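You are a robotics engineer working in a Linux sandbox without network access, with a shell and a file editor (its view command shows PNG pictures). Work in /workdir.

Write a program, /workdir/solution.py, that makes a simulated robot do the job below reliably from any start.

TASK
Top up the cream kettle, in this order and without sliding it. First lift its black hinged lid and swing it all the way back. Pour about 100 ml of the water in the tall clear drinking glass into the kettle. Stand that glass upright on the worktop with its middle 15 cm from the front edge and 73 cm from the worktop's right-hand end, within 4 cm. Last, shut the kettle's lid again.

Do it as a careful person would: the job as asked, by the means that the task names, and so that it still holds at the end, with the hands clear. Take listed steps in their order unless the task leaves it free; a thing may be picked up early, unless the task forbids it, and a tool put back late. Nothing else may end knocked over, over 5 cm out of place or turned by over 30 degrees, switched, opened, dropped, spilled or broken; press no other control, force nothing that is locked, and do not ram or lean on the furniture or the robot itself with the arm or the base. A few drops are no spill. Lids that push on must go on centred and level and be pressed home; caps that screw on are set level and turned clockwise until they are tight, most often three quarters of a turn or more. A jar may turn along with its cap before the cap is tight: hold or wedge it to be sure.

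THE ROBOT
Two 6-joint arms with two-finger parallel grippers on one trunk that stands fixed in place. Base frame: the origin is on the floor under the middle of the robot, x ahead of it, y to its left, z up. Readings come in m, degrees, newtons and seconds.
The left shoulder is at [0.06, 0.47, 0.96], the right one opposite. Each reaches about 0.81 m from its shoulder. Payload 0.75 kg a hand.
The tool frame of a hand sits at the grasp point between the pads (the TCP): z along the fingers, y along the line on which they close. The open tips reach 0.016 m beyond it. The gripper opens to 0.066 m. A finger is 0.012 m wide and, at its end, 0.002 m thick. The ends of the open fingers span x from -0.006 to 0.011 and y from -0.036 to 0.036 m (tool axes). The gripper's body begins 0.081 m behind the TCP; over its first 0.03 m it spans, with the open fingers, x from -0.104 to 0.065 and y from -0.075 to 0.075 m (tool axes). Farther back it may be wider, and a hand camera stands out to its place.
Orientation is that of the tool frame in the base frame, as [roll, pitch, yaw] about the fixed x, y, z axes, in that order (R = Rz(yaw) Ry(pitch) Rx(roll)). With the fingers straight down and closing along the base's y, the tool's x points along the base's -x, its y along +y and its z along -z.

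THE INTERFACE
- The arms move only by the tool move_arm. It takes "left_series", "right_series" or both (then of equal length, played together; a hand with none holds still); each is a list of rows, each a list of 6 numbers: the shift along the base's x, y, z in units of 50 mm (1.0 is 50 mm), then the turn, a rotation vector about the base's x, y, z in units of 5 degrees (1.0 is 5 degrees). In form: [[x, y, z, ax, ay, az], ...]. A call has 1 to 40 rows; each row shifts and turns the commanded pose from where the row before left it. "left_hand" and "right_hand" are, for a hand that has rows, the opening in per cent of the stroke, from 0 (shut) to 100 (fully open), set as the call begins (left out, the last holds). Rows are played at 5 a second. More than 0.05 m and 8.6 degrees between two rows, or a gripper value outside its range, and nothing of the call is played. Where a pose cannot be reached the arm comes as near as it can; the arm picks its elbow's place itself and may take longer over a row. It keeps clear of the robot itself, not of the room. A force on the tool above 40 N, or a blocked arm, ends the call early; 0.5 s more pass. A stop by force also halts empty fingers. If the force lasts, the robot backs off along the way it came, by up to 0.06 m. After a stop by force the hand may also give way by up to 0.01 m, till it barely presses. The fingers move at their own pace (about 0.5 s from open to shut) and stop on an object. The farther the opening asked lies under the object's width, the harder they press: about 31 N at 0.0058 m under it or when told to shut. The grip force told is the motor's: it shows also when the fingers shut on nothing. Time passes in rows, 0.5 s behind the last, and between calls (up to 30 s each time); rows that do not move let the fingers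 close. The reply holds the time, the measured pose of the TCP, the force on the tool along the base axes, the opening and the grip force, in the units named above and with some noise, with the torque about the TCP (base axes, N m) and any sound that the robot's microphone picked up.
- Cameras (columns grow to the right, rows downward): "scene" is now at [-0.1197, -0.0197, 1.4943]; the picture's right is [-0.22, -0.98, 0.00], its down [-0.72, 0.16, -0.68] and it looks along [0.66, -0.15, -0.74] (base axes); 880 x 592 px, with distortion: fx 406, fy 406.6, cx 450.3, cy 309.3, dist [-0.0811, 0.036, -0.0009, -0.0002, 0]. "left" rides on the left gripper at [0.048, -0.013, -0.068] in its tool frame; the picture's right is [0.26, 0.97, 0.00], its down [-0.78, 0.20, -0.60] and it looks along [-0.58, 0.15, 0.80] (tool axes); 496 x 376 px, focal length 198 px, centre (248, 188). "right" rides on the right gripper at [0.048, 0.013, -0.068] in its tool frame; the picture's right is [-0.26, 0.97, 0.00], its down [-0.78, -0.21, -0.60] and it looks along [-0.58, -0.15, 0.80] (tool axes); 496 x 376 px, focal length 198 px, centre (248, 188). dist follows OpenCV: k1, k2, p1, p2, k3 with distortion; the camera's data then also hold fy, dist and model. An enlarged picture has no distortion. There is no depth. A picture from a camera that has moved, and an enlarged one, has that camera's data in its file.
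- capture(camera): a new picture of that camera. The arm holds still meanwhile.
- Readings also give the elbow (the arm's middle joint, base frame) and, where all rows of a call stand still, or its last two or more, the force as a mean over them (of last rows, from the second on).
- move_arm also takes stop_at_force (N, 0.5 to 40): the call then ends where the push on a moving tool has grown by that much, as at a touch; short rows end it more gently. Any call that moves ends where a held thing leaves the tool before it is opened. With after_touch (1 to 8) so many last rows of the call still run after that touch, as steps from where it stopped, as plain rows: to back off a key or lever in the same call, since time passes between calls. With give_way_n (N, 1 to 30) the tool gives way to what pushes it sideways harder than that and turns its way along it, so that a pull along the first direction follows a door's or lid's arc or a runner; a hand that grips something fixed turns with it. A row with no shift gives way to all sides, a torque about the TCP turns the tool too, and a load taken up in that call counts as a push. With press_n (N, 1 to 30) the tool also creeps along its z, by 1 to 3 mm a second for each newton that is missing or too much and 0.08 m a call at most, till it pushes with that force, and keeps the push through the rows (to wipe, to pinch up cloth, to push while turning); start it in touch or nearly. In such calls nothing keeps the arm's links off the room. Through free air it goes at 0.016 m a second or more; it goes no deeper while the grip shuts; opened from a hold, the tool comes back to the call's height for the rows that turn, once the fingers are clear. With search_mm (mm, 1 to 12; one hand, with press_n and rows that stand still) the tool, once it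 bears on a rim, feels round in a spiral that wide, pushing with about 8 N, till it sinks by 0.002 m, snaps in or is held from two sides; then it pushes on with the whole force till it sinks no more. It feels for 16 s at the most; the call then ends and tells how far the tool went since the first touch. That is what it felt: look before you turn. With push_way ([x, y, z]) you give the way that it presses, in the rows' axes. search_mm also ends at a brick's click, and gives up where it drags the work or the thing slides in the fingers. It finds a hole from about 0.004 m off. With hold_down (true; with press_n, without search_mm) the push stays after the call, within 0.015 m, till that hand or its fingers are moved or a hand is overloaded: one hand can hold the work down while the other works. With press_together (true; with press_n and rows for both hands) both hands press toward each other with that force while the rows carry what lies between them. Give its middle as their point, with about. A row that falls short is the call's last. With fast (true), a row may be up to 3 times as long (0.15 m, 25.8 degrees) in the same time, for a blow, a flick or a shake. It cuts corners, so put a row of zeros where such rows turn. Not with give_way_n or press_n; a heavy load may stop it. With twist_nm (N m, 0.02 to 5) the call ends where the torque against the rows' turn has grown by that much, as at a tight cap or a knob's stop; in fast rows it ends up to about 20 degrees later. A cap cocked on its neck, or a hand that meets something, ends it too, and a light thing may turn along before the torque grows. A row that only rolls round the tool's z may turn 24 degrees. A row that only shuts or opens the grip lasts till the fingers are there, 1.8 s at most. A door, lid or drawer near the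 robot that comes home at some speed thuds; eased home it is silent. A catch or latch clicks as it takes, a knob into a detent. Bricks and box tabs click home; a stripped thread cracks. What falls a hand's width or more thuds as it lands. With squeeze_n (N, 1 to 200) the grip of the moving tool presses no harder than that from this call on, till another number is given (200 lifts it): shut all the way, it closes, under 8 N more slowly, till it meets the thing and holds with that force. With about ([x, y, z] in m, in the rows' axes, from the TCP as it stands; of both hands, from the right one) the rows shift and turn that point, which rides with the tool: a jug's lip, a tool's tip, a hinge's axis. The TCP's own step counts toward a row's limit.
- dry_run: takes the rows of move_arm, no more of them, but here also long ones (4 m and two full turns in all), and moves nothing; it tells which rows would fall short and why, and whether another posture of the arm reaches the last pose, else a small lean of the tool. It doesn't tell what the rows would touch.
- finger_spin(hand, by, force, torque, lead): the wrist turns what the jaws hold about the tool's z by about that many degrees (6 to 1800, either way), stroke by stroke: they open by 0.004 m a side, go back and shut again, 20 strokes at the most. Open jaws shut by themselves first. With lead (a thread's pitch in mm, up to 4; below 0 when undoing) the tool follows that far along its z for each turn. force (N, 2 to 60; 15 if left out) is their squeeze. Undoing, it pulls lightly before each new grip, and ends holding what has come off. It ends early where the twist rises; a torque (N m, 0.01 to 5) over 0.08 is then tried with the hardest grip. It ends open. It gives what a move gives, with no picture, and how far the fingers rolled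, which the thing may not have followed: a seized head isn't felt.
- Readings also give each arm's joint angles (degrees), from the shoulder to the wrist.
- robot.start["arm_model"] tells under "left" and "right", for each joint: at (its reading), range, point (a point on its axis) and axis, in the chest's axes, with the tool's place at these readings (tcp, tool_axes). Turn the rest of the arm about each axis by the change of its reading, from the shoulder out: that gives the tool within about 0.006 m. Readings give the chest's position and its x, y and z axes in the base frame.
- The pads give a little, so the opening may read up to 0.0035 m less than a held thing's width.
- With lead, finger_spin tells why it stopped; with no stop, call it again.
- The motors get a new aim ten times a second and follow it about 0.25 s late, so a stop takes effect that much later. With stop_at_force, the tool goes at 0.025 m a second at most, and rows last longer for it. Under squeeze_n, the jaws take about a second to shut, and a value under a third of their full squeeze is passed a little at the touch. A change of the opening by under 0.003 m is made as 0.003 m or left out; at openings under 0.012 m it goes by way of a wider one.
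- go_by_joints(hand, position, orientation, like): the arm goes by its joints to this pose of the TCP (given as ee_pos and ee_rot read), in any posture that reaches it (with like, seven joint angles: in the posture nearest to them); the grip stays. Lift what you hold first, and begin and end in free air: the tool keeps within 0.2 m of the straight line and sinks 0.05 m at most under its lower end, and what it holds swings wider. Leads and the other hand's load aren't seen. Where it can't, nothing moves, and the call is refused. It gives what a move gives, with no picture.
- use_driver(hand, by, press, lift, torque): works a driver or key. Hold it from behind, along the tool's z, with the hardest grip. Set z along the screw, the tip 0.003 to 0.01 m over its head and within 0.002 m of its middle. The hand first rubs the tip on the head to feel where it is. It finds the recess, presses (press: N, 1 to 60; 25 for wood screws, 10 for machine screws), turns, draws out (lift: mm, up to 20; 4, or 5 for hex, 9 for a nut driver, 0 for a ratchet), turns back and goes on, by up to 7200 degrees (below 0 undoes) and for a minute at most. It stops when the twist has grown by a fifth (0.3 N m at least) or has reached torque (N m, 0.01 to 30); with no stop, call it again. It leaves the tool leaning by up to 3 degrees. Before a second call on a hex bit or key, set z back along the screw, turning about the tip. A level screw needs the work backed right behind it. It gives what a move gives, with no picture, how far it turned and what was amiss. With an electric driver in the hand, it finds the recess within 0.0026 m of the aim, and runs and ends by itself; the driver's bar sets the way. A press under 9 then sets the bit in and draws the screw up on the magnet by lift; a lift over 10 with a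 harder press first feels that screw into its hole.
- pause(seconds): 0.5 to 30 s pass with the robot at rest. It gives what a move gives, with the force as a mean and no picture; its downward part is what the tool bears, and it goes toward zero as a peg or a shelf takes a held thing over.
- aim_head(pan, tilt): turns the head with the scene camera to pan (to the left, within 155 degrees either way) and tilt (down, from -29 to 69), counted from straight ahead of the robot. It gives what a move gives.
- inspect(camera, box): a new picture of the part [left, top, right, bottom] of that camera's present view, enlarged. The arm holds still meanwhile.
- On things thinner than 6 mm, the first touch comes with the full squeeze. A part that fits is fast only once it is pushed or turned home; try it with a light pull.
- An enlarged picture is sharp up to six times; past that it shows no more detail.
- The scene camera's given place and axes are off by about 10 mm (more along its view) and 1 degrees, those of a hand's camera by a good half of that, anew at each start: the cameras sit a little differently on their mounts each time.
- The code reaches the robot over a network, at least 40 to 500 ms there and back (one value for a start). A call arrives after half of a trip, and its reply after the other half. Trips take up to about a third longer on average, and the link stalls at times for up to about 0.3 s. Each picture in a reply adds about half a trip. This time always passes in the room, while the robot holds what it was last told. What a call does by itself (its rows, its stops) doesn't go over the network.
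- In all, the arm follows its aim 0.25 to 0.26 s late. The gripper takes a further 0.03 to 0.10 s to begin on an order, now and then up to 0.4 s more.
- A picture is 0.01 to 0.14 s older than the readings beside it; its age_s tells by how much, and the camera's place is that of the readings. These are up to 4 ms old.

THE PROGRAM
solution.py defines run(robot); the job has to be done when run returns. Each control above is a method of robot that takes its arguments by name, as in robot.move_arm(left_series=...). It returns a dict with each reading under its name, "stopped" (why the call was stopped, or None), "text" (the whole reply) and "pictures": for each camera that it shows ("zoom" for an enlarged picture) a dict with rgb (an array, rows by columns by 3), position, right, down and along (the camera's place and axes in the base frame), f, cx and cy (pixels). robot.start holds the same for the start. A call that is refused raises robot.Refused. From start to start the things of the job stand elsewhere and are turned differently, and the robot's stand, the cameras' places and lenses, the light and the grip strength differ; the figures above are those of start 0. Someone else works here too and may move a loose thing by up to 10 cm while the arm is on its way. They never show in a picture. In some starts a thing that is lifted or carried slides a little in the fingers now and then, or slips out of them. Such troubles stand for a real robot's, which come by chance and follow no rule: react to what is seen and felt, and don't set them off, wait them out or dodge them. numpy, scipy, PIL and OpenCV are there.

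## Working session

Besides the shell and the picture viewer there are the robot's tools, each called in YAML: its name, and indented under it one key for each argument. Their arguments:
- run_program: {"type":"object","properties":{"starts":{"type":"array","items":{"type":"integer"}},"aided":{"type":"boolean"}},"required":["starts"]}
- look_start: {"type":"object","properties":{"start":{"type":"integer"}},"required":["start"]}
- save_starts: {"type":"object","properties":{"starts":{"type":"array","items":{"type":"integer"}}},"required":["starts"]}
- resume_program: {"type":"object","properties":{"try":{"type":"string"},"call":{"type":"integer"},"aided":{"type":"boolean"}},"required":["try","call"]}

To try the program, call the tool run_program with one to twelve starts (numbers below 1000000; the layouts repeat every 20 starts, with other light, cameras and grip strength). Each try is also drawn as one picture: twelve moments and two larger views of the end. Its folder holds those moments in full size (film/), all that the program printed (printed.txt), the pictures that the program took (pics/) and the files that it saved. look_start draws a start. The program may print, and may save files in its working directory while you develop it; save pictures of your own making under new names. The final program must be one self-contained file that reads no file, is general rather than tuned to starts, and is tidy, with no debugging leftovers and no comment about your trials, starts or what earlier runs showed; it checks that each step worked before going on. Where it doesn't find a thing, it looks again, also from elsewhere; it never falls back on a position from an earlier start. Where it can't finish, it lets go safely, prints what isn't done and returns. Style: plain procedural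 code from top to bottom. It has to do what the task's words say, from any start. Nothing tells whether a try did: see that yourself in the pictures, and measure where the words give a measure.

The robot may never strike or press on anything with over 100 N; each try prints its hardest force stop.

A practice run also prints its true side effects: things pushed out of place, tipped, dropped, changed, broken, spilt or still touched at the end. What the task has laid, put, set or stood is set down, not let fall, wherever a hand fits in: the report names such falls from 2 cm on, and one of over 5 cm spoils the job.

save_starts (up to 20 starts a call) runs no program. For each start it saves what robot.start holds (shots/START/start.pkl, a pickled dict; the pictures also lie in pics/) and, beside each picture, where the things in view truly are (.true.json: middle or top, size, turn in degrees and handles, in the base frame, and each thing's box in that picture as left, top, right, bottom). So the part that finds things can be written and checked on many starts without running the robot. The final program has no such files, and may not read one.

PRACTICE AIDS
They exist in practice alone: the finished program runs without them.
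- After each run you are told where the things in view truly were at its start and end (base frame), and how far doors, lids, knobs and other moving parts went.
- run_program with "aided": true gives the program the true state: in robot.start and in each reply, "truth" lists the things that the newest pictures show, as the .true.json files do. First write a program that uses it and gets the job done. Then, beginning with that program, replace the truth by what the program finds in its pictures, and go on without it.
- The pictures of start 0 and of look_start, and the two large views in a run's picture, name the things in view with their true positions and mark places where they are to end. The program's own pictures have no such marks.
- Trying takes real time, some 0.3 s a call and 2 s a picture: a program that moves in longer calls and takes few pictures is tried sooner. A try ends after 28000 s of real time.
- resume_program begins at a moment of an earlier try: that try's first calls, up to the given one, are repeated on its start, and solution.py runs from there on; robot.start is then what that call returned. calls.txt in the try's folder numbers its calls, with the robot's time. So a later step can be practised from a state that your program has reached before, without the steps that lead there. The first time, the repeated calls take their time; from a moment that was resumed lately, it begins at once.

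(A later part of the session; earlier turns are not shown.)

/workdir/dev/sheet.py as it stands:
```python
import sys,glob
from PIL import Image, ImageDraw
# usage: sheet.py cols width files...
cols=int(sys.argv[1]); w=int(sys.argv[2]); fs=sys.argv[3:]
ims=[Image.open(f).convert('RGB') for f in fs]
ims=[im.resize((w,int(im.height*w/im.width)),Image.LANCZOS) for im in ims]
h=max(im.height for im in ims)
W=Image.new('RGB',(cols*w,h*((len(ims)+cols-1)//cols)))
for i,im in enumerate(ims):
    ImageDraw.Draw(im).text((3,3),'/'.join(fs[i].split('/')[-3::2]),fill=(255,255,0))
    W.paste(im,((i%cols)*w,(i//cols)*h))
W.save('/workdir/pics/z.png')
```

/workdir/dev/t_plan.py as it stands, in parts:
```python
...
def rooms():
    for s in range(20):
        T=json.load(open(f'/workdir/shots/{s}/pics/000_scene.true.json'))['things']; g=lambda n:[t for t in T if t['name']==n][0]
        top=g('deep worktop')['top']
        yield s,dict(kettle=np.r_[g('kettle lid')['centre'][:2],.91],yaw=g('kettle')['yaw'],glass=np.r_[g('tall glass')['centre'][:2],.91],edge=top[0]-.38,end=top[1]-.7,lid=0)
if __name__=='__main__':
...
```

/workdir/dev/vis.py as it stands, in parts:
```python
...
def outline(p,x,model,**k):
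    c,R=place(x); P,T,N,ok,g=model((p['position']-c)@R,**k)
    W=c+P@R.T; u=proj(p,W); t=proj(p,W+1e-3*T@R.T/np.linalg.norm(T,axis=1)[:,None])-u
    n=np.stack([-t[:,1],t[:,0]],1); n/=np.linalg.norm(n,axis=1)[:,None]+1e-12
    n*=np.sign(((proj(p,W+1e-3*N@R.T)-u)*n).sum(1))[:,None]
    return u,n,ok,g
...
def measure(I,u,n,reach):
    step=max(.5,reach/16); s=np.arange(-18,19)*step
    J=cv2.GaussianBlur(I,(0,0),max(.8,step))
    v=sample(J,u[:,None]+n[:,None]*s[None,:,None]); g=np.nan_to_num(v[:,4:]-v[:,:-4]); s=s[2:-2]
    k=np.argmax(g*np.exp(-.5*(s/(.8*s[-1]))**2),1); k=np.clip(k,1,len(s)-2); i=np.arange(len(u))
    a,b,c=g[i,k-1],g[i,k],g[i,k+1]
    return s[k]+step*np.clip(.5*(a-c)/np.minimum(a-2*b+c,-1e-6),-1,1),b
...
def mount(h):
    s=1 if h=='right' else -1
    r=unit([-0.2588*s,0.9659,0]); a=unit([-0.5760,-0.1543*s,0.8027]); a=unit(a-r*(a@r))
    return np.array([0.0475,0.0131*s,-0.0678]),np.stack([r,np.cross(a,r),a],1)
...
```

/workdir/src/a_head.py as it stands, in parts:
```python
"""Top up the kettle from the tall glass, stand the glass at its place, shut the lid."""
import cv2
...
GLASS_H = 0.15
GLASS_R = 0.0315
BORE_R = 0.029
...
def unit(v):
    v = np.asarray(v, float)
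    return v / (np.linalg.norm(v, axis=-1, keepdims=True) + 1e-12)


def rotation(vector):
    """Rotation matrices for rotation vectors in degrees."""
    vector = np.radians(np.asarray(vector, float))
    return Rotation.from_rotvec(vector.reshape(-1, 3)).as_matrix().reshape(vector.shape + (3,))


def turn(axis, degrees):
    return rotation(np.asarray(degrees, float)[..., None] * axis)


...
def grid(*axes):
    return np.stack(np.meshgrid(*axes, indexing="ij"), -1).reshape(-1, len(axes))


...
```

View /workdir/pics/z.png

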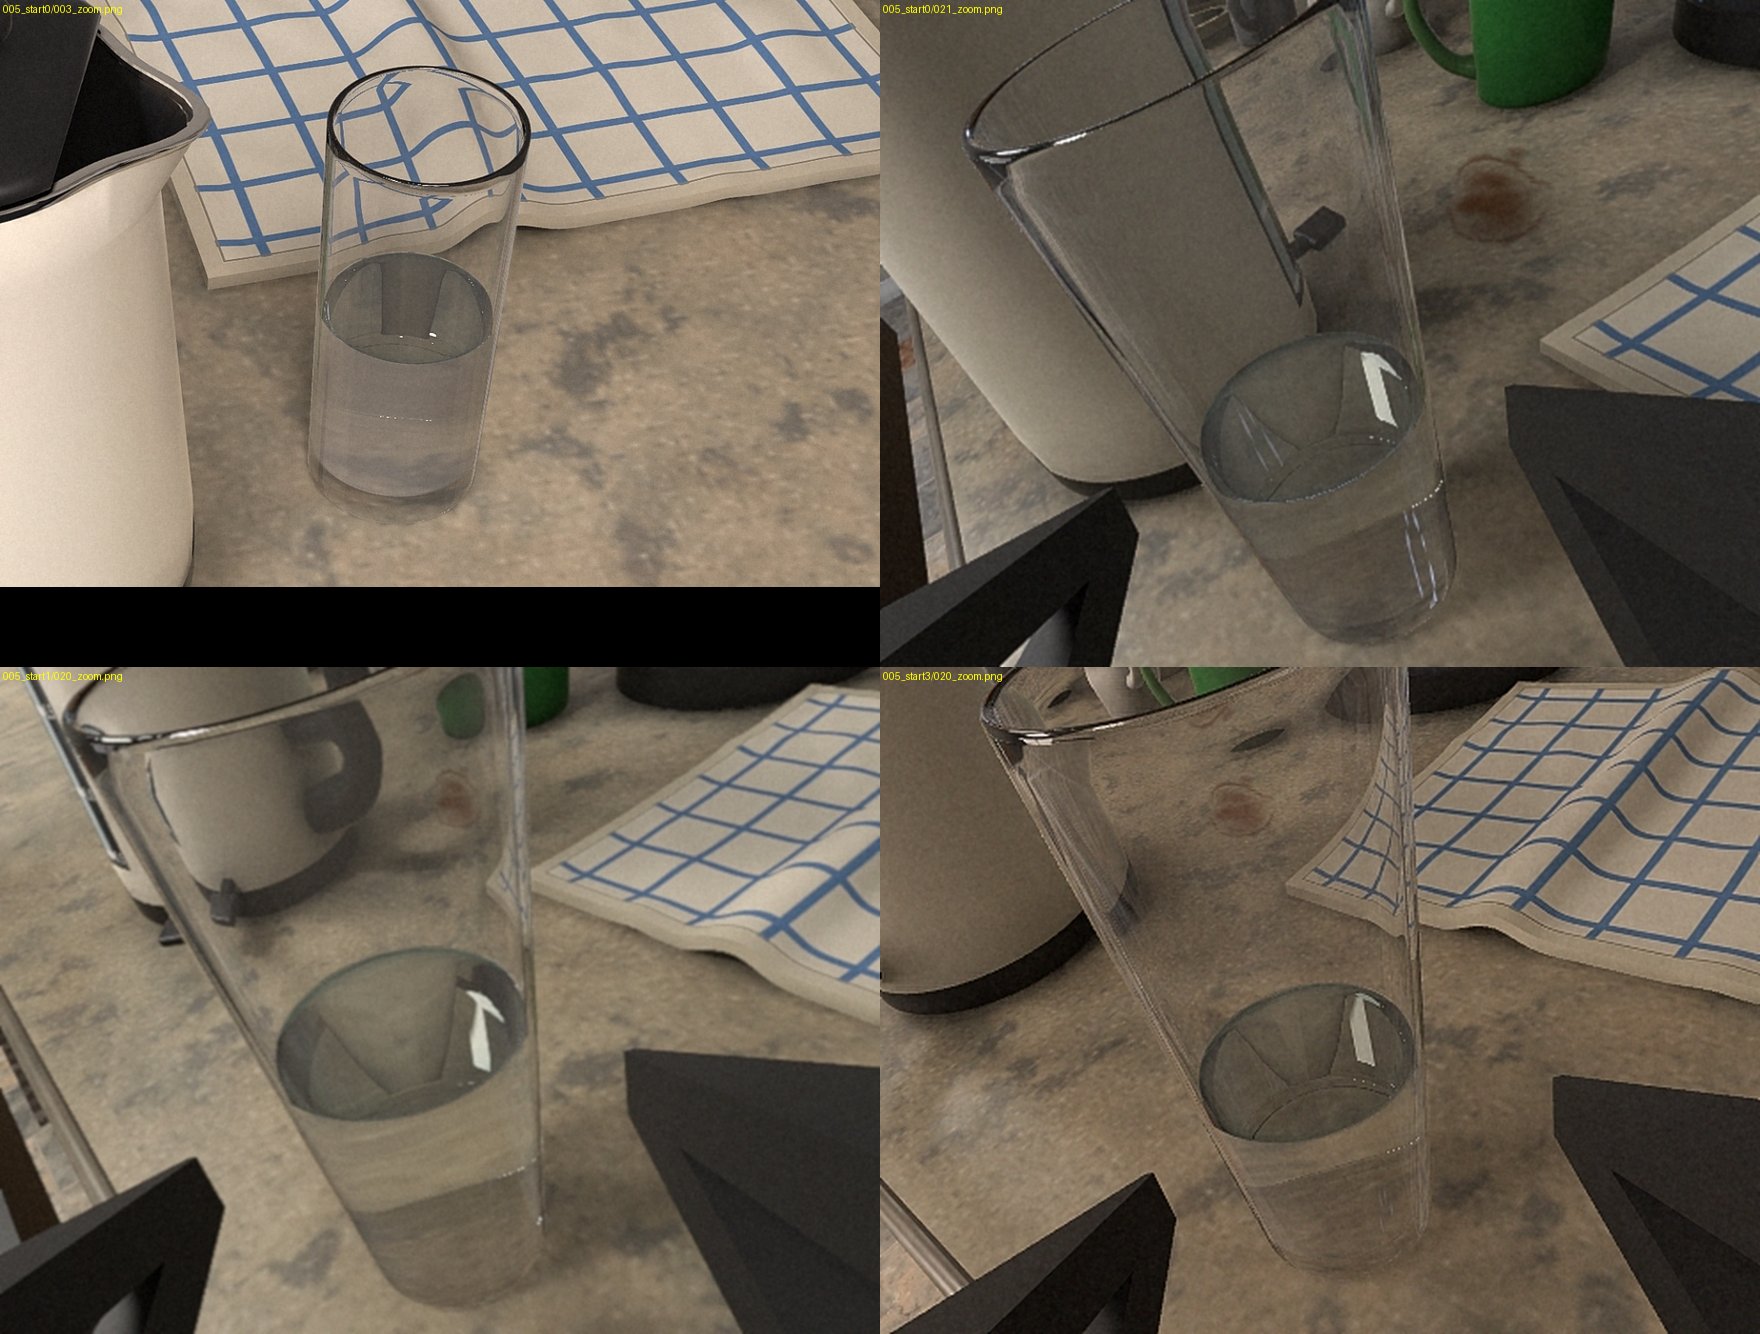

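```bash
cd /workdir && cat > src/c_vision.py <<'E'


# ---------------------------------------------------------------- fitting outlines to pictures
# A shape is a function of the eye's place in the shape's own frame and of one free measure.
# It returns strokes: points, directions along the outline, directions toward the brighter side,
# which points show, and whether the stroke is a thin dark line instead of an edge.
# A placing is [x, y, z, yaw, lean about x, lean about y, free measure].

def project(cam, P):
    d = np.asarray(P, float) - cam["position"]
    depth = np.maximum(d @ cam["along"], 1e-3)
    x, y = d @ cam["right"] / depth, d @ cam["down"] / depth
    if cam.get("dist") is not None:
        k1, k2, p1, p2, k3 = cam["dist"]
        r2 = np.minimum(x * x + y * y, 2.5)
        s = 1 + k1 * r2 + k2 * r2 ** 2 + k3 * r2 ** 3
        x, y = x * s + 2 * p1 * x * y + p2 * (r2 + 2 * x * x), y * s + p1 * (r2 + 2 * y * y) + 2 * p2 * x * y
    return np.stack([cam["cx"] + cam["f"] * x, cam["cy"] + cam.get("fy", cam["f"]) * y], -1)


def camera_axes(cam):
    return np.stack([cam["right"], cam["down"], cam["along"]], 1)


def with_pose(cam, position, axes):
    return {**cam, "position": position, "right": axes[:, 0], "down": axes[:, 1], "along": axes[:, 2]}


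def pixels_per_metre(cam, P):
    return cam["f"] / max(np.median((P - cam["position"]) @ cam["along"]), 0.02)


def shades(cam, blur, channels=(0, 1, 2)):
    """Log brightness, smoothed, with the masked parts blanked."""
    image = cv2.GaussianBlur(np.log(cam["rgb"][..., channels].astype(np.float32).mean(2) + 20), (0, 0), blur)
    if "mask" in cam:
        image[cam["mask"]] = np.nan
    return image


def sample(image, uv):
    rows = np.clip(uv, -9, 9999).reshape(-1, uv.shape[-2], 2).astype(np.float32)
    return np.concatenate([cv2.remap(image, rows[k:k + 30000], None, cv2.INTER_LINEAR, borderValue=np.nan)
                           for k in range(0, len(rows), 30000)]).reshape(uv.shape[:-1])


def axes_of(placing):
    return rotation([placing[4], placing[5], 0]) @ turn(Z, placing[3])


def outline(cam, shape, placing):
    """The shape's points in the room and in the picture, their normals there, and their kinds."""
    R = axes_of(placing)
    strokes = shape((cam["position"] - placing[:3]) @ R, placing[6])
    P, T, N = (np.concatenate([np.broadcast_to(s[k], s[0].shape) for s in strokes]) @ R.T for k in range(3))
    shows, line = (np.concatenate([np.broadcast_to(s[k], len(s[0])) for s in strokes]) for k in (3, 4))
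    P = P + placing[:3]
    uv = project(cam, P)
    normal = unit(project(cam, P + 1e-3 * unit(T)) - uv)[:, ::-1] * [-1, 1]
    normal *= np.sign(((project(cam, P + 1e-3 * unit(N)) - uv) * normal).sum(1))[:, None]
    return P, uv, normal, shows, line


def contrast(cam, uv, normal, line, width, scale):
    """How strongly the picture shows the wanted edge or dark line at the pixels uv[..., point, 2]."""
    found = np.zeros(uv.shape[:-1], np.float32)
    if not line.all():
        image, at, step = shades(cam, max(0.7, width / 2)), uv[..., ~line, :], normal[~line] * max(1.0, width)
        found[..., ~line] = sample(image, at + step) - sample(image, at - step)
    if line.any():
        image, at = shades(cam, max(0.6, 0.0005 * scale), [2]), uv[..., line, :]
        step = normal[line] * max(1.8, 0.0025 * scale)
        found[..., line] = np.minimum(sample(image, at + step), sample(image, at - step)) - sample(image, at)
    return found


def search(cam, shape, placing, shifts, width, cap=0.35):
    """Scores, up to 1, for the shape moved by each of the shifts; width is the slack in metres."""
    P, _, normal, shows, line = outline(cam, shape, placing)
    P, normal, line = P[shows], normal[shows], line[shows]
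    scale = pixels_per_metre(cam, P)
    return np.concatenate([
        np.clip(np.nan_to_num(contrast(cam, project(cam, P + part[:, None]), normal, line, width * scale, scale)),
                np.where(line, 0, -cap), cap).mean(1) / cap
        for part in np.array_split(shifts, len(shifts) // 8000 + 1)])


def fit(cam, shape, first, expected, spread, reaches):
    """Draws the shape onto the picture's edges, starting from the placing first and held to the
    expected one within the spread. Returns the placing and, for each point that should show,
    whether the picture bears it out (NaN where it is hidden or out of the picture)."""
    x, spread = np.array(first, float), np.asarray(spread, float)
    for reach in reaches:
        P, uv, normal, shows, line = outline(cam, shape, x)
        scale = pixels_per_metre(cam, P)
        step = max(0.4, reach * scale / 20)
        offsets = np.arange(-20, 21) * step
        found = contrast(cam, uv + offsets[:, None, None] * normal, normal, line, 2 * step, scale)
        shows = shows & np.isfinite(found[20])
        found = np.nan_to_num(found)
        peak = np.clip((found * np.exp(-0.5 * (offsets[:, None] / (16 * step)) ** 2)).argmax(0), 1, 39)
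        a, b, c = (found[peak + k, np.arange(len(uv))] for k in (-1, 0, 1))
        shift = offsets[peak] + step * np.clip(0.5 * (a - c) / np.minimum(a - 2 * b + c, -1e-6), -1, 1)
        target = uv + normal * shift[:, None]
        trust = np.clip(b / 0.25, 0, 1) * (b > 0.04) * shows
        slack = max(reach * scale / 4, 0.6)

        def misses(placing):
            return ((outline(cam, shape, placing)[1] - target) * normal).sum(1)

        for _ in range(3):
            miss = misses(x)
            slope = np.stack([(misses(x + 0.01 * d) - miss) * 100 for d in np.diag(spread)], 1)
            weight = trust / (2 * slack * (1 + (miss / slack) ** 2)) ** 2
            x -= spread * np.linalg.solve(slope.T @ (slope * weight[:, None]) + np.eye(len(x)),
                                          slope.T @ (weight * miss) + (x - expected) / spread)
    return x, np.where(shows, (np.abs(misses(x)) < max(0.001 * scale, 1)) & (trust > 0.25), np.nan)


def share(borne_out):
    return np.nansum(borne_out) / max(np.isfinite(borne_out).sum(), 0.4 * len(borne_out))


def shifted(placing, shift):
    return placing + np.r_[shift, 0, 0, 0, 0]


# ---------------------------------------------------------------- shapes

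def arc(radius, z, degrees):
    """Points of a level circle, the directions along it and the directions outward."""
    a = np.radians(degrees)
    out = np.stack([np.cos(a), np.sin(a), 0 * a], 1)
    return out * np.reshape(radius, (-1, 1)) + np.reshape(z, (-1, 1)) * Z, np.cross(Z, out), out


def straight(a, b, brighter, count, first=0.05, last=0.95, shows=True):
    a, b = np.array(a), np.array(b)
    return a + (b - a) * np.linspace(first, last, count)[:, None], b - a, np.array(brighter, float), shows, False


def glass_shape(eye, depth):
    """The rim, about the origin, and the water's surface this far below it."""
    around = np.arange(0, 360, 7.5)
    return [(*arc(RIM_R, 0, around), True, True), (*arc(BORE_R, -depth, around), True, False)]


def rim_shape(eye, _):
    return glass_shape(eye, 0)[:1]


def water_shape(eye, depth):
    return glass_shape(eye, depth)[1:]


def finger_shape(eye, _):
    """The open fingers' edges, about the place that the hand camera should have on its mount."""
    strokes = []
    for s in ([1, 1, 1], [1, -1, 1]):
        top, low = np.array([0.0093, 0.0347, 0.016]) * s, np.array([-0.0006, 0.0333, 0.016]) * s
        strokes += [straight(top, np.multiply([0.0234, 0.061, -0.05], s), X, 16, 0.04, 0.4),
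                    straight(low, np.multiply([-0.0231, 0.0393, -0.05], s), np.multiply([-1, -1, 0], s), 16, 0.04, 0.7),
                    straight(top - Y * s * 0.0012, low, np.multiply([0, -1, 1], s), 6, 0.2, 0.8)]
    return [(stroke[0] - [0.0475, 0, -0.0678], *stroke[1:]) for stroke in strokes]
E
sed -i 's/^GLASS_R = 0.0315/GLASS_R = 0.0315\nRIM_R = 0.0305/' src/a_head.py
cat > dev/lib.py <<'E'
import sys,json,time,glob,os,pickle
from PIL import Image
for _f in sorted(glob.glob('/workdir/src/[a-e]_*.py')): exec(compile(open(_f).read(),_f,'exec'))
np.set_printoptions(suppress=True,precision=4,linewidth=200)
def load(path):
    path=path.replace('.png','').replace('.json','')
    p=json.load(open(path+'.json'))
    for k in ('position','right','down','along','dist'):
        if k in p: p[k]=np.array(p[k],float)
    p['rgb']=np.array(Image.open(path+'.png').convert('RGB'))
    return p
def show(cam,shape,x,ok=None,im=None,crop=None,size=1.3):
    if im is None: im=np.clip(255*(cam['rgb']/255)**0.7,0,255).astype(np.uint8)
    P,uv,n,shows,line=outline(cam,shape,x)
    for k,a in enumerate(uv):
        if not shows[k] or not np.all(np.abs(a)<5000): continue
        c=(255,255,0) if ok is None else (0,0,255) if np.isnan(ok[k]) else (0,255,0) if ok[k] else (255,0,0)
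        cv2.circle(im,tuple(np.round(a*16).astype(int)),int(size*16),c,-1,cv2.LINE_AA,4)
    if crop:
        c=(uv.min(0)+uv.max(0))/2; h=(uv.max(0)-uv.min(0)).max()*crop/2
        im=cv2.warpAffine(im,np.array([[200/h,0,200-c[0]*200/h],[0,200/h,200-c[1]*200/h]]),(400,400))
    return im
def tile(ims,cols,w,labels=None):
    ims=[cv2.resize(i,(w,int(i.shape[0]*w/i.shape[1])),interpolation=cv2.INTER_AREA) for i in ims]; h=max(i.shape[0] for i in ims)
    W=np.zeros((h*((len(ims)+cols-1)//cols),w*cols,3),np.uint8)
    for k,i in enumerate(ims):
        if labels: cv2.putText(i,str(labels[k]),(3,14),0,.45,(255,255,0),1,cv2.LINE_AA)
        W[(k//cols)*h:(k//cols)*h+i.shape[0],(k%cols)*w:(k%cols+1)*w]=i
    Image.fromarray(W).save('/workdir/pics/z.png')
def room_of(T):
    g=lambda n:[t for t in T if t['name']==n][0]
    top=g('deep worktop')['top']
    return dict(kettle=np.r_[g('kettle lid')['centre'][:2],.91],yaw=g('kettle')['yaw'],glass=np.r_[g('tall glass')['centre'][:2],.91],edge=top[0]-.38,end=top[1]-.7,lid=0)
def true_room(s): return room_of(json.load(open(f'/workdir/shots/{s%20}/pics/000_scene.true.json'))['things'])
E
cat > dev/g1.py <<'E'
from lib import *
ims=[]
for s in (0,1,3,6):
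    cam=load(f'/workdir/runs/005_start{s}/pics/003_zoom'); room=true_room(s)
    x0=np.r_[room['glass']+Z*GLASS_H,0,0,0,.07]; t=time.time()
    G=grid(np.arange(-.04,.04,.001),np.arange(-.04,.04,.001),[0]); S=search(cam,rim_shape,x0,G,.001)
    x=shifted(x0,G[S.argmax()]); D=np.arange(.02,.13,.001); G=-D[:,None]*Z
    S2=search(cam,water_shape,np.r_[x[:6],0],G,.001,.2); x[6]=D[S2.argmax()]
    sp=[.02,.02,.01,1,1,1,.02]
    x1,ok=fit(cam,glass_shape,x,x,sp,(.004,.002,.001))
    print(s,S.max(),S2.max(),(x1-x0)[:3]*1000,x1[3:],share(ok[:48]),share(ok[48:]),time.time()-t)
    # radii with z fixed
    def sh(eye,r): return [(*arc(r,0,np.arange(0,360,7.5)),True,True)]
    a,_=fit(cam,sh,np.r_[x[:6],.0305],np.r_[x[:6],.0305],[.02,.02,1e-5,1,1,1,.02],(.004,.002,.001))
    def sh2(eye,r): return [(*arc(r,0,np.arange(0,360,7.5)),True,False)]
    y=np.r_[x[:2],x[2]-x[6],0,0,0,.029]; b,_=fit(cam,sh2,y,y,[.02,.02,1e-5,1,1,1,.02],(.004,.002,.001))
    print('   radii',a[6],b[6],a[4:6],b[4:6])
    ims.append(show(cam,glass_shape,x1,ok,crop=2.2))
tile(ims,4,450)
E
cd dev && python3 g1.py
```

```text
0 0.8067404542650495 0.7832122544447581 [-7.2611 13.9839  4.2668] [ 0.0012  0.004  -0.8741  0.076 ] 0.8958333333333334 0.9791666666666666 0.12709498405456543
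   radii 0.031208101670883094 0.028728786135625867 [-0.0489 -0.4562] [-0.2119 -0.547 ]
1 0.8610985307466416 0.9296723306179046 [ -4.6589 -12.7245   2.1787] [-0.0001 -0.371  -0.2793  0.0641] 0.9375 0.9583333333333334 0.08898067474365234
   radii 0.030824402552388205 0.0287976099885624 [-0.2616 -0.2075] [-0.1455 -0.1063]
3 0.520625943229312 0.24901497364044187 [ 18.2298 -13.8985   4.3103] [ 0.0005 -0.7531  0.0261  0.0814] 0.5 0.5 0.11723136901855469
   radii 0.03213545367062607 0.02982098898341195 [-0.6828 -0.1669] [-0.4316 -0.0877]
6 0.618001347496396 0.6607938408851622 [-1.8041  1.4108  6.4573] [ 0.0007 -0.4392 -0.8357  0.0836] 0.875 0.8125 0.09615564346313477
   radii 0.03134413303609622 0.028976735405514768 [-0.4165 -0.3478] [-0.189  -0.2173]
```

View /workdir/pics/z.png

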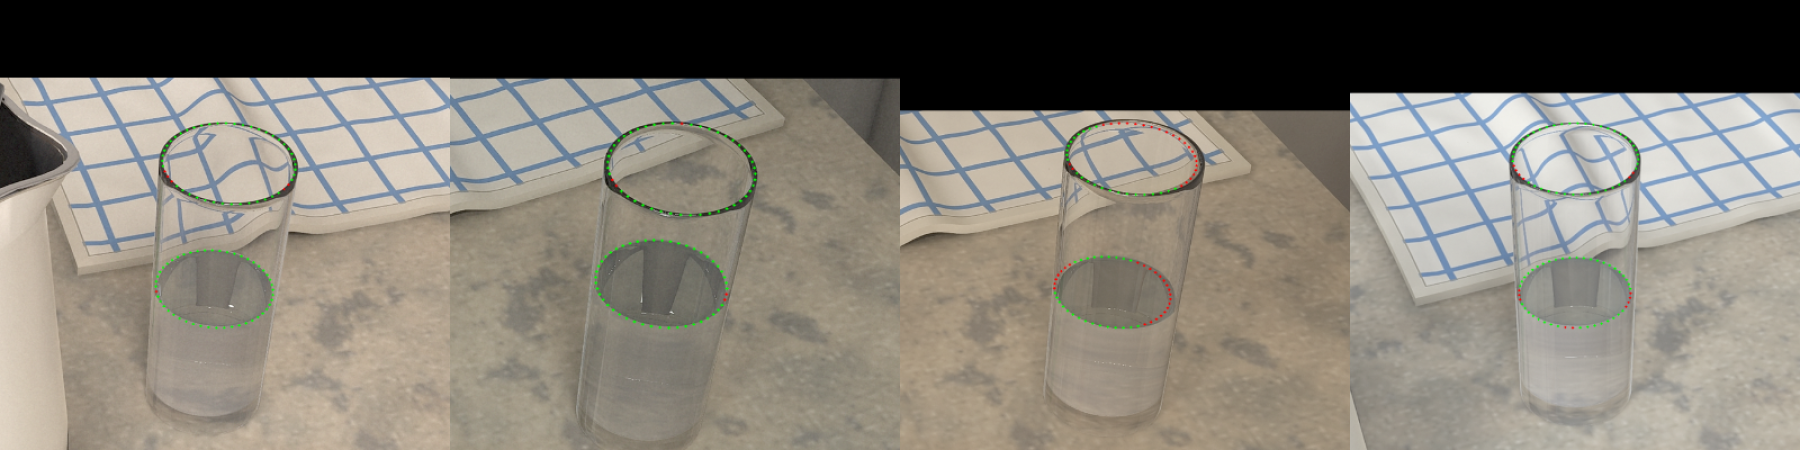

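```bash
cd /workdir && cat > solution.py <<'E'
def run(robot):
    r=robot.aim_head(pan=0,tilt=58); print(list(r.get('pictures',{})))
    robot.capture(camera='scene')
    robot.aim_head(pan=-10,tilt=40)
    robot.capture(camera='scene')
    robot.inspect(camera='scene',box=[280,150,680,420])
E
python3 - <<'E'
import json
for s in range(20):
    T=json.load(open(f'/workdir/shots/{s}/pics/000_scene.true.json'))['things']; c=json.load(open(f'/workdir/shots/{s}/pics/000_scene.json'))
    print(s,[t['size'] for t in T if t['name'] in('tall glass','kettle')],[t['yaw'] for t in T if 'work' in t['name']],c['position'],round(c['f']))
E
```

```text
0 [[0.064, 0.062, 0.15], [0.219, 0.156, 0.196]] [-90.0] [-0.1197, -0.0197, 1.4943] 406
1 [[0.064, 0.062, 0.15], [0.219, 0.156, 0.196]] [-90.0] [-0.1247, -0.0337, 1.4937] 488
2 [[0.064, 0.062, 0.15], [0.219, 0.156, 0.196]] [-90.0] [-0.107, -0.0108, 1.5158] 402
3 [[0.064, 0.062, 0.15], [0.219, 0.156, 0.196]] [-90.0] [-0.1125, -0.0281, 1.5108] 452
4 [[0.064, 0.062, 0.15], [0.219, 0.156, 0.196]] [-90.0] [-0.123, -0.0145, 1.4887] 425
5 [[0.064, 0.062, 0.15], [0.219, 0.156, 0.196]] [-90.0] [-0.1252, -0.0434, 1.4994] 401
6 [[0.064, 0.062, 0.15], [0.219, 0.156, 0.196]] [-90.0] [-0.1169, -0.0329, 1.5053] 390
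7 [[0.064, 0.062, 0.15], [0.219, 0.156, 0.196]] [-90.0] [-0.1294, -0.028, 1.4852] 486
8 [[0.064, 0.062, 0.15], [0.219, 0.156, 0.196]] [-90.0] [-0.1202, -0.0326, 1.4994] 501
9 [[0.064, 0.062, 0.15], [0.219, 0.156, 0.196]] [-90.0] [-0.1141, -0.0316, 1.5099] 422
10 [[0.064, 0.062, 0.15], [0.219, 0.156, 0.196]] [-90.0] [-0.1195, -0.0354, 1.5025] 431
11 [[0.064, 0.062, 0.15], [0.219, 0.156, 0.196]] [-90.0] [-0.1066, -0.0105, 1.5165] 447
12 [[0.064, 0.062, 0.15], [0.219, 0.156, 0.196]] [-90.0] [-0.1093, -0.0187, 1.5128] 470
13 [[0.064, 0.062, 0.15], [0.219, 0.156, 0.196]] [-90.0] [-0.1246, -0.0233, 1.4892] 410
14 [[0.064, 0.062, 0.15], [0.219, 0.156, 0.196]] [-90.0] [-0.1098, -0.0221, 1.5133] 433
15 [[0.064, 0.062, 0.15], [0.219, 0.156, 0.196]] [-90.0] [-0.1146, -0.0159, 1.5012] 460
16 [[0.064, 0.062, 0.15], [0.219, 0.156, 0.196]] [-90.0] [-0.1082, -0.014, 1.5136] 463
17 [[0.064, 0.062, 0.15], [0.219, 0.156, 0.196]] [-90.0] [-0.1141, -0.0252, 1.506] 458
18 [[0.064, 0.062, 0.15], [0.219, 0.156, 0.196]] [-90.0] [-0.1114, -0.0177, 1.5054] 422
19 [[0.064, 0.062, 0.15], [0.219, 0.156, 0.196]] [-90.0] [-0.1137, -0.0189, 1.504] 416
```

run_program:
  starts: [0,3,6,7,11,13,15,17]

```text
start 0: the program ran to its end; ended at 3 s after 5 calls; force stops 0; side effects: none; picture: runs/008_start0/film.png
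truly, at the start (base frame, m): kettle lid middle [0.438, -0.089, 1.109], turned to -0.0 degrees (shut 0.0, open 82.0); tall glass middle [0.45, -0.25, 0.985], turned -62.0 degrees; kettle middle [0.449, -0.063, 1.008], turned 68.0 degrees; deep worktop top [0.67, 0.12, 0.91], turned -90.0 degrees; dirty teaspoon middle [0.6, 0.34, 0.917], turned -78.0 degrees
truly, at the end (base frame, m): kettle lid middle [0.438, -0.089, 1.109], turned to -0.0 degrees (shut 0.0, open 82.0); tall glass middle [0.45, -0.25, 0.985], turned -62.0 degrees; kettle middle [0.449, -0.063, 1.008], turned 68.0 degrees; deep worktop top [0.67, 0.12, 0.91], turned -90.0 degrees; dirty teaspoon middle [0.6, 0.34, 0.917], turned -78.0 degrees
truly, parts that move: kettle lid turns from 0 (shut) to 82 (open) degrees: -0 at the start, -0 to -0 on the way, -0 at the end
[]

start 3: the program ran to its end; ended at 3 s after 5 calls; force stops 0; side effects: none; picture: runs/008_start3/film.png
truly, at the start (base frame, m): kettle lid middle [0.498, -0.052, 1.109], turned to -0.0 degrees (shut 0.0, open 82.0); tall glass middle [0.461, -0.372, 0.985], turned -24.0 degrees; kettle middle [0.471, -0.059, 1.008], turned -165.0 degrees; deep worktop top [0.72, 0.12, 0.91], turned -90.0 degrees
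truly, at the end (base frame, m): kettle lid middle [0.498, -0.052, 1.109], turned to -0.0 degrees (shut 0.0, open 82.0); tall glass middle [0.461, -0.372, 0.985], turned -24.0 degrees; kettle middle [0.471, -0.059, 1.008], turned -165.0 degrees; deep worktop top [0.72, 0.12, 0.91], turned -90.0 degrees
truly, parts that move: kettle lid turns from 0 (shut) to 82 (open) degrees: -0 at the start, -0 to -0 on the way, -0 at the end
[]

start 6: the program ran to its end; ended at 3 s after 5 calls; force stops 0; side effects: none; picture: runs/008_start6/film.png
truly, at the start (base frame, m): kettle lid middle [0.473, -0.065, 1.109], turned to -0.0 degrees (shut 0.0, open 82.0); tall glass middle [0.509, -0.27, 0.985], turned 173.0 degrees; kettle middle [0.499, -0.056, 1.008], turned 21.0 degrees; deep worktop top [0.72, 0.12, 0.91], turned -90.0 degrees
truly, at the end (base frame, m): kettle lid middle [0.473, -0.065, 1.109], turned to -0.0 degrees (shut 0.0, open 82.0); tall glass middle [0.509, -0.27, 0.985], turned 173.0 degrees; kettle middle [0.499, -0.056, 1.008], turned 21.0 degrees; deep worktop top [0.72, 0.12, 0.91], turned -90.0 degrees
truly, parts that move: kettle lid turns from 0 (shut) to 82 (open) degrees: -0 at the start, -0 to -0 on the way, -0 at the end
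[]

start 7: the program ran to its end; ended at 4 s after 5 calls; force stops 0; side effects: none; picture: runs/008_start7/film.png
truly, at the start (base frame, m): kettle lid middle [0.325, -0.091, 1.109], turned to -0.0 degrees (shut 0.0, open 82.0); tall glass middle [0.369, -0.283, 0.985], turned 127.0 degrees; kettle middle [0.325, -0.063, 1.008], turned 92.0 degrees; deep worktop top [0.62, 0.12, 0.91], turned -90.0 degrees; dirty teaspoon middle [0.55, 0.34, 0.917], turned -78.0 degrees; dirty cereal bowl middle [0.652, 0.482, 0.95], turned -90.0 degrees; dirty side plate middle [0.655, 0.485, 0.92], turned -50.0 degrees; dish towel middle [0.645, -0.372, 0.914], its own corners [[0.511, -0.21, 0.913], [0.521, -0.544, 0.913], [0.779, -0.533, 0.913], [0.767, -0.199, 0.914]], 99% lying open; cutlery drawer middle [0.443, 0.534, 0.748], slid to 0.0 (shut 0.0, open 0.4); dirty mug middle [0.665, 0.325, 0.957], turned -140.0 degrees
truly, at the end (base frame, m): kettle lid middle [0.325, -0.091, 1.109], turned to -0.0 degrees (shut 0.0, open 82.0); tall glass middle [0.369, -0.283, 0.985], turned 127.0 degrees; kettle middle [0.325, -0.063, 1.008], turned 92.0 degrees; deep worktop top [0.62, 0.12, 0.91], turned -90.0 degrees; dirty teaspoon middle [0.55, 0.34, 0.917], turned -78.0 degrees; dirty cereal bowl middle [0.652, 0.482, 0.95], turned -90.0 degrees; dirty side plate middle [0.655, 0.485, 0.92], turned -50.0 degrees; dish towel middle [0.645, -0.372, 0.914], its own corners [[0.511, -0.21, 0.913], [0.521, -0.544, 0.913], [0.779, -0.533, 0.913], [0.767, -0.199, 0.914]], 99% lying open; cutlery drawer middle [0.443, 0.534, 0.748], slid to 0.0 (shut 0.0, open 0.4); dirty mug middle [0.665, 0.325, 0.957], turned -140.0 degrees
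truly, parts that move: kettle lid turns from 0 (shut) to 82 (open) degrees: -0 at the start, -0 to -0 on the way, -0 at the end; cutlery drawer slides from 0 (shut) to 400 (open) mm: 0 at the start, 0 to 0 on the way, 0 at the end
[]

start 11: the program ran to its end; ended at 4 s after 5 calls; force stops 0; side effects: none; picture: runs/008_start11/film.png
truly, at the start (base frame, m): kettle lid middle [0.429, 0.046, 1.109], turned to -0.0 degrees (shut 0.0, open 82.0); tall glass middle [0.396, -0.256, 0.985], turned 114.0 degrees; kettle middle [0.421, 0.019, 1.008], turned -104.0 degrees; deep worktop top [0.62, 0.17, 0.91], turned -90.0 degrees; dirty teaspoon middle [0.55, 0.39, 0.917], turned -78.0 degrees; dirty cereal bowl middle [0.652, 0.532, 0.95], turned -90.0 degrees; dirty side plate middle [0.655, 0.535, 0.92], turned -50.0 degrees; dirty mug middle [0.665, 0.375, 0.957], turned -140.0 degrees; dish towel middle [0.645, -0.322, 0.914], its own corners [[0.511, -0.16, 0.913], [0.521, -0.494, 0.913], [0.779, -0.483, 0.913], [0.767, -0.149, 0.914]], 99% lying open; cutlery drawer middle [0.443, 0.584, 0.748], slid to 0.0 (shut 0.0, open 0.4)
truly, at the end (base frame, m): kettle lid middle [0.429, 0.046, 1.109], turned to -0.0 degrees (shut 0.0, open 82.0); tall glass middle [0.396, -0.256, 0.985], turned 114.0 degrees; kettle middle [0.421, 0.019, 1.008], turned -104.0 degrees; deep worktop top [0.62, 0.17, 0.91], turned -90.0 degrees; dirty teaspoon middle [0.55, 0.39, 0.917], turned -78.0 degrees; dirty cereal bowl middle [0.652, 0.532, 0.95], turned -90.0 degrees; dirty side plate middle [0.655, 0.535, 0.92], turned -50.0 degrees; dirty mug middle [0.665, 0.375, 0.957], turned -140.0 degrees; dish towel middle [0.645, -0.322, 0.914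], its own corners [[0.511, -0.16, 0.913], [0.521, -0.494, 0.913], [0.779, -0.483, 0.913], [0.767, -0.149, 0.914]], 99% lying open; cutlery drawer middle [0.443, 0.584, 0.748], slid to 0.0 (shut 0.0, open 0.4)
truly, parts that move: kettle lid turns from 0 (shut) to 82 (open) degrees: -0 at the start, -0 to -0 on the way, -0 at the end; cutlery drawer slides from 0 (shut) to 400 (open) mm: 0 at the start, 0 to 0 on the way, 0 at the end
[]

start 13: the program ran to its end; ended at 4 s after 5 calls; force stops 0; side effects: none; picture: runs/008_start13/film.png
truly, at the start (base frame, m): kettle lid middle [0.451, 0.044, 1.109], turned to -0.0 degrees (shut 0.0, open 82.0); tall glass middle [0.413, -0.167, 0.985], turned 175.0 degrees; kettle middle [0.425, 0.033, 1.008], turned -156.0 degrees; deep worktop top [0.62, 0.17, 0.91], turned -90.0 degrees; dirty teaspoon middle [0.55, 0.39, 0.917], turned -78.0 degrees; dirty cereal bowl middle [0.652, 0.532, 0.95], turned -90.0 degrees; kettle switch middle [0.364, 0.112, 0.932], turned to -0.0 degrees (shut 0.0, open 14.0); dirty side plate middle [0.655, 0.535, 0.92], turned -50.0 degrees; dirty mug middle [0.665, 0.375, 0.957], turned -140.0 degrees; cutlery drawer middle [0.443, 0.584, 0.748], slid to 0.0 (shut 0.0, open 0.4); dish towel middle [0.645, -0.322, 0.914], its own corners [[0.511, -0.16, 0.913], [0.521, -0.494, 0.913], [0.779, -0.483, 0.913], [0.767, -0.149, 0.914]], 99% lying open
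truly, at the end (base frame, m): kettle lid middle [0.451, 0.044, 1.109], turned to -0.0 degrees (shut 0.0, open 82.0); tall glass middle [0.413, -0.167, 0.985], turned 175.0 degrees; kettle middle [0.425, 0.033, 1.008], turned -156.0 degrees; deep worktop top [0.62, 0.17, 0.91], turned -90.0 degrees; dirty teaspoon middle [0.55, 0.39, 0.917], turned -78.0 degrees; dirty cereal bowl middle [0.652, 0.532, 0.95], turned -90.0 degrees; kettle switch middle [0.364, 0.112, 0.932], turned to -0.0 degrees (shut 0.0, open 14.0); dirty side plate middle [0.655, 0.535, 0.92], turned -50.0 degrees; dirty mug middle [0.665, 0.375, 0.957], turned -140.0 degrees; cutlery drawer middle [0.443, 0.584, 0.748], slid to 0.0 (shut 0.0, open 0.4); dish towel middle [0.645, -0.322, 0.914], its own corners [[0.511, -0.16, 0.913], [0.521, -0.494, 0.913], [0.779, -0.483, 0.913], [0.767, -0.149, 0.914]], 99% lying open
truly, parts that move: kettle lid turns from 0 (shut) to 82 (open) degrees: -0 at the start, -0 to -0 on the way, -0 at the end; kettle switch turns from 0 (shut) to 14 (open) degrees: -0 at the start, -0 to -0 on the way, -0 at the end; cutlery drawer slides from 0 (shut) to 400 (open) mm: 0 at the start, 0 to 0 on the way, 0 at the end
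[]

start 15: the program ran to its end; ended at 4 s after 5 calls; force stops 0; side effects: none; picture: runs/008_start15/film.png
truly, at the start (base frame, m): kettle lid middle [0.529, -0.014, 1.109], turned to -0.0 degrees (shut 0.0, open 82.0); tall glass middle [0.431, -0.24, 0.985], turned -126.0 degrees; kettle middle [0.522, 0.013, 1.008], turned 104.0 degrees; deep worktop top [0.72, 0.17, 0.91], turned -90.0 degrees; dirty teaspoon middle [0.65, 0.39, 0.917], turned -78.0 degrees
truly, at the end (base frame, m): kettle lid middle [0.529, -0.014, 1.109], turned to -0.0 degrees (shut 0.0, open 82.0); tall glass middle [0.431, -0.24, 0.985], turned -126.0 degrees; kettle middle [0.522, 0.013, 1.008], turned 104.0 degrees; deep worktop top [0.72, 0.17, 0.91], turned -90.0 degrees; dirty teaspoon middle [0.65, 0.39, 0.917], turned -78.0 degrees
truly, parts that move: kettle lid turns from 0 (shut) to 82 (open) degrees: -0 at the start, -0 to -0 on the way, -0 at the end
[]

start 17: the program ran to its end; ended at 3 s after 5 calls; force stops 0; side effects: none; picture: runs/008_start17/film.png
truly, at the start (base frame, m): kettle lid middle [0.551, -0.072, 1.109], turned to -0.0 degrees (shut 0.0, open 82.0); tall glass middle [0.479, -0.24, 0.985], turned -89.0 degrees; kettle middle [0.532, -0.052, 1.008], turned 135.0 degrees; deep worktop top [0.72, 0.12, 0.91], turned -90.0 degrees
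truly, at the end (base frame, m): kettle lid middle [0.551, -0.072, 1.109], turned to -0.0 degrees (shut 0.0, open 82.0); tall glass middle [0.479, -0.24, 0.985], turned -89.0 degrees; kettle middle [0.532, -0.052, 1.008], turned 135.0 degrees; deep worktop top [0.72, 0.12, 0.91], turned -90.0 degrees
truly, parts that move: kettle lid turns from 0 (shut) to 82 (open) degrees: -0 at the start, -0 to -0 on the way, -0 at the end
[]
```

```bash
cd /workdir && ls runs/008_start0/pics && python3 dev/sheet.py 2 880 runs/008_start{0,7,3,11}/pics/002_scene.png
```

```text
000_left.json
000_left.png
000_right.json
000_right.png
000_scene.json
000_scene.png
002_scene.json
002_scene.png
004_scene.json
004_scene.png
005_zoom.json
005_zoom.png
```

View /workdir/pics/z.png

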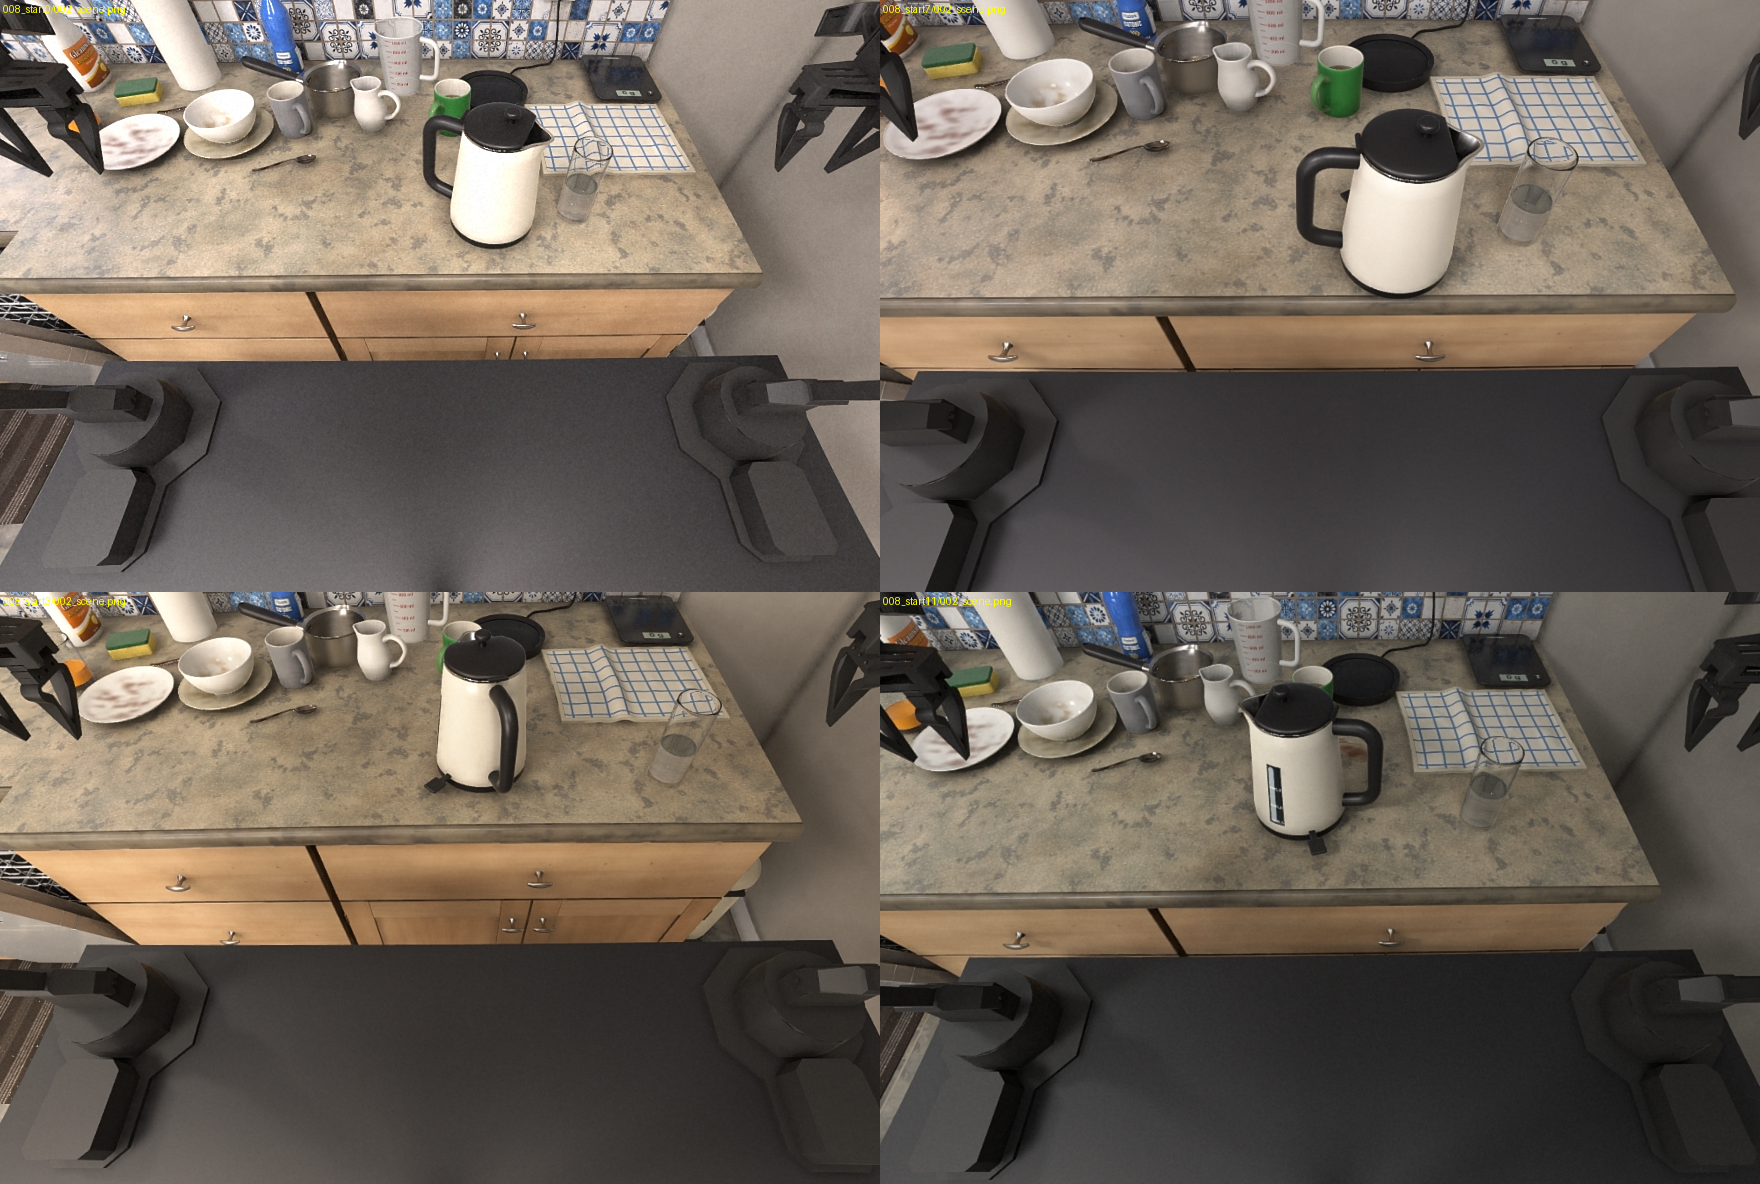

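```bash
cd /workdir/dev && cat > w1.py <<'E'
from lib import *
S=(0,3,6,7,11,13,15,17)
def plot(curves,xs,w=880,h=420,lo=-1.3,hi=1.0,ticks=.01):
    im=np.full((h,w,3),255,np.uint8)
    for t in np.arange(np.ceil(xs[0]/ticks),xs[-1]/ticks)*ticks:
        u=int((t-xs[0])/(xs[-1]-xs[0])*w); cv2.line(im,(u,0),(u,h),(200,200,200) if abs(t)>1e-6 else (0,0,0),1)
    for k,c in enumerate(curves):
        col=tuple(int(v) for v in cv2.applyColorMap(np.uint8([[k*30]]),cv2.COLORMAP_TURBO)[0,0])
        cv2.polylines(im,[np.int32(np.stack([np.linspace(0,w,len(xs)),h*(hi-np.nan_to_num(c))/(hi-lo)],1))],False,col,1,cv2.LINE_AA)
    return im
A=[];B=[];C=[];D=[];E=[];F=[]
d=np.arange(-.08,.08,.001)
for s in S:
    cam=load(f'/workdir/runs/008_start{s}/pics/002_scene'); r=true_room(s)
    L=shades(cam,.5); K=shades(cam,.5,[0])-shades(cam,.5,[2])
    P=np.stack(np.broadcast_arrays(r['edge']+d[:,None],np.linspace(-.3,.1,80)[None],.91),-1); uv=project(cam,P)
    a=np.nanmedian(sample(L,uv),1); A.append(a-a[-1]); B.append(np.nanmedian(sample(K,uv),1))
    P=np.stack(np.broadcast_arrays(r['edge']+np.linspace(.03,.25,60)[None],r['end']+d[:,None],.91),-1); uv=project(cam,P)
    a=np.nanmedian(sample(L,uv),1); C.append(a-a[-1]); D.append(np.nanmedian(sample(K,uv),1))
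tile([plot(A,d),plot(B,d,lo=-.1,hi=.8),plot(C,d),plot(D,d,lo=-.1,hi=.8)],2,880,['edge lum','edge chroma','end lum','end chroma'])
for s in S:
    cam=load(f'/workdir/runs/008_start{s}/pics/002_scene'); L=shades(cam,.7); o=[]
    for z in (.813,.833):
        xs=np.arange(.1,.25,.001); P=np.stack(np.broadcast_arrays(xs[:,None],np.linspace(-.2,.2,80)[None],z),-1); a=np.nanmedian(sample(L,project(cam,P)),1); o.append(xs[np.nanargmax(np.gradient(a))])
        for sg in(1,-1):
            ys=sg*np.arange(.52,.7,.001); P=np.stack(np.broadcast_arrays(np.linspace(.11,.15,30)[None],ys[:,None],z),-1); a=np.nanmedian(sample(L,project(cam,P)),1); o.append(ys[np.nanargmax(np.gradient(a))])
    print(s,np.array(o))
E
python3 w1.py 2>/dev/null
```

```text
0 [ 0.231  0.643 -0.569  0.22   0.624 -0.596]
3 [ 0.202  0.578 -0.599  0.192  0.561 -0.582]
6 [ 0.191  0.66  -0.591  0.181  0.553 -0.574]
7 [ 0.184  0.681 -0.639  0.175  0.663 -0.62 ]
11 [ 0.189  0.552 -0.568  0.179  0.592 -0.681]
13 [ 0.187  0.649 -0.573  0.178  0.585 -0.696]
15 [ 0.197  0.589 -0.694  0.187  0.571 -0.669]
17 [ 0.195  0.568 -0.579  0.185  0.613 -0.562]
```

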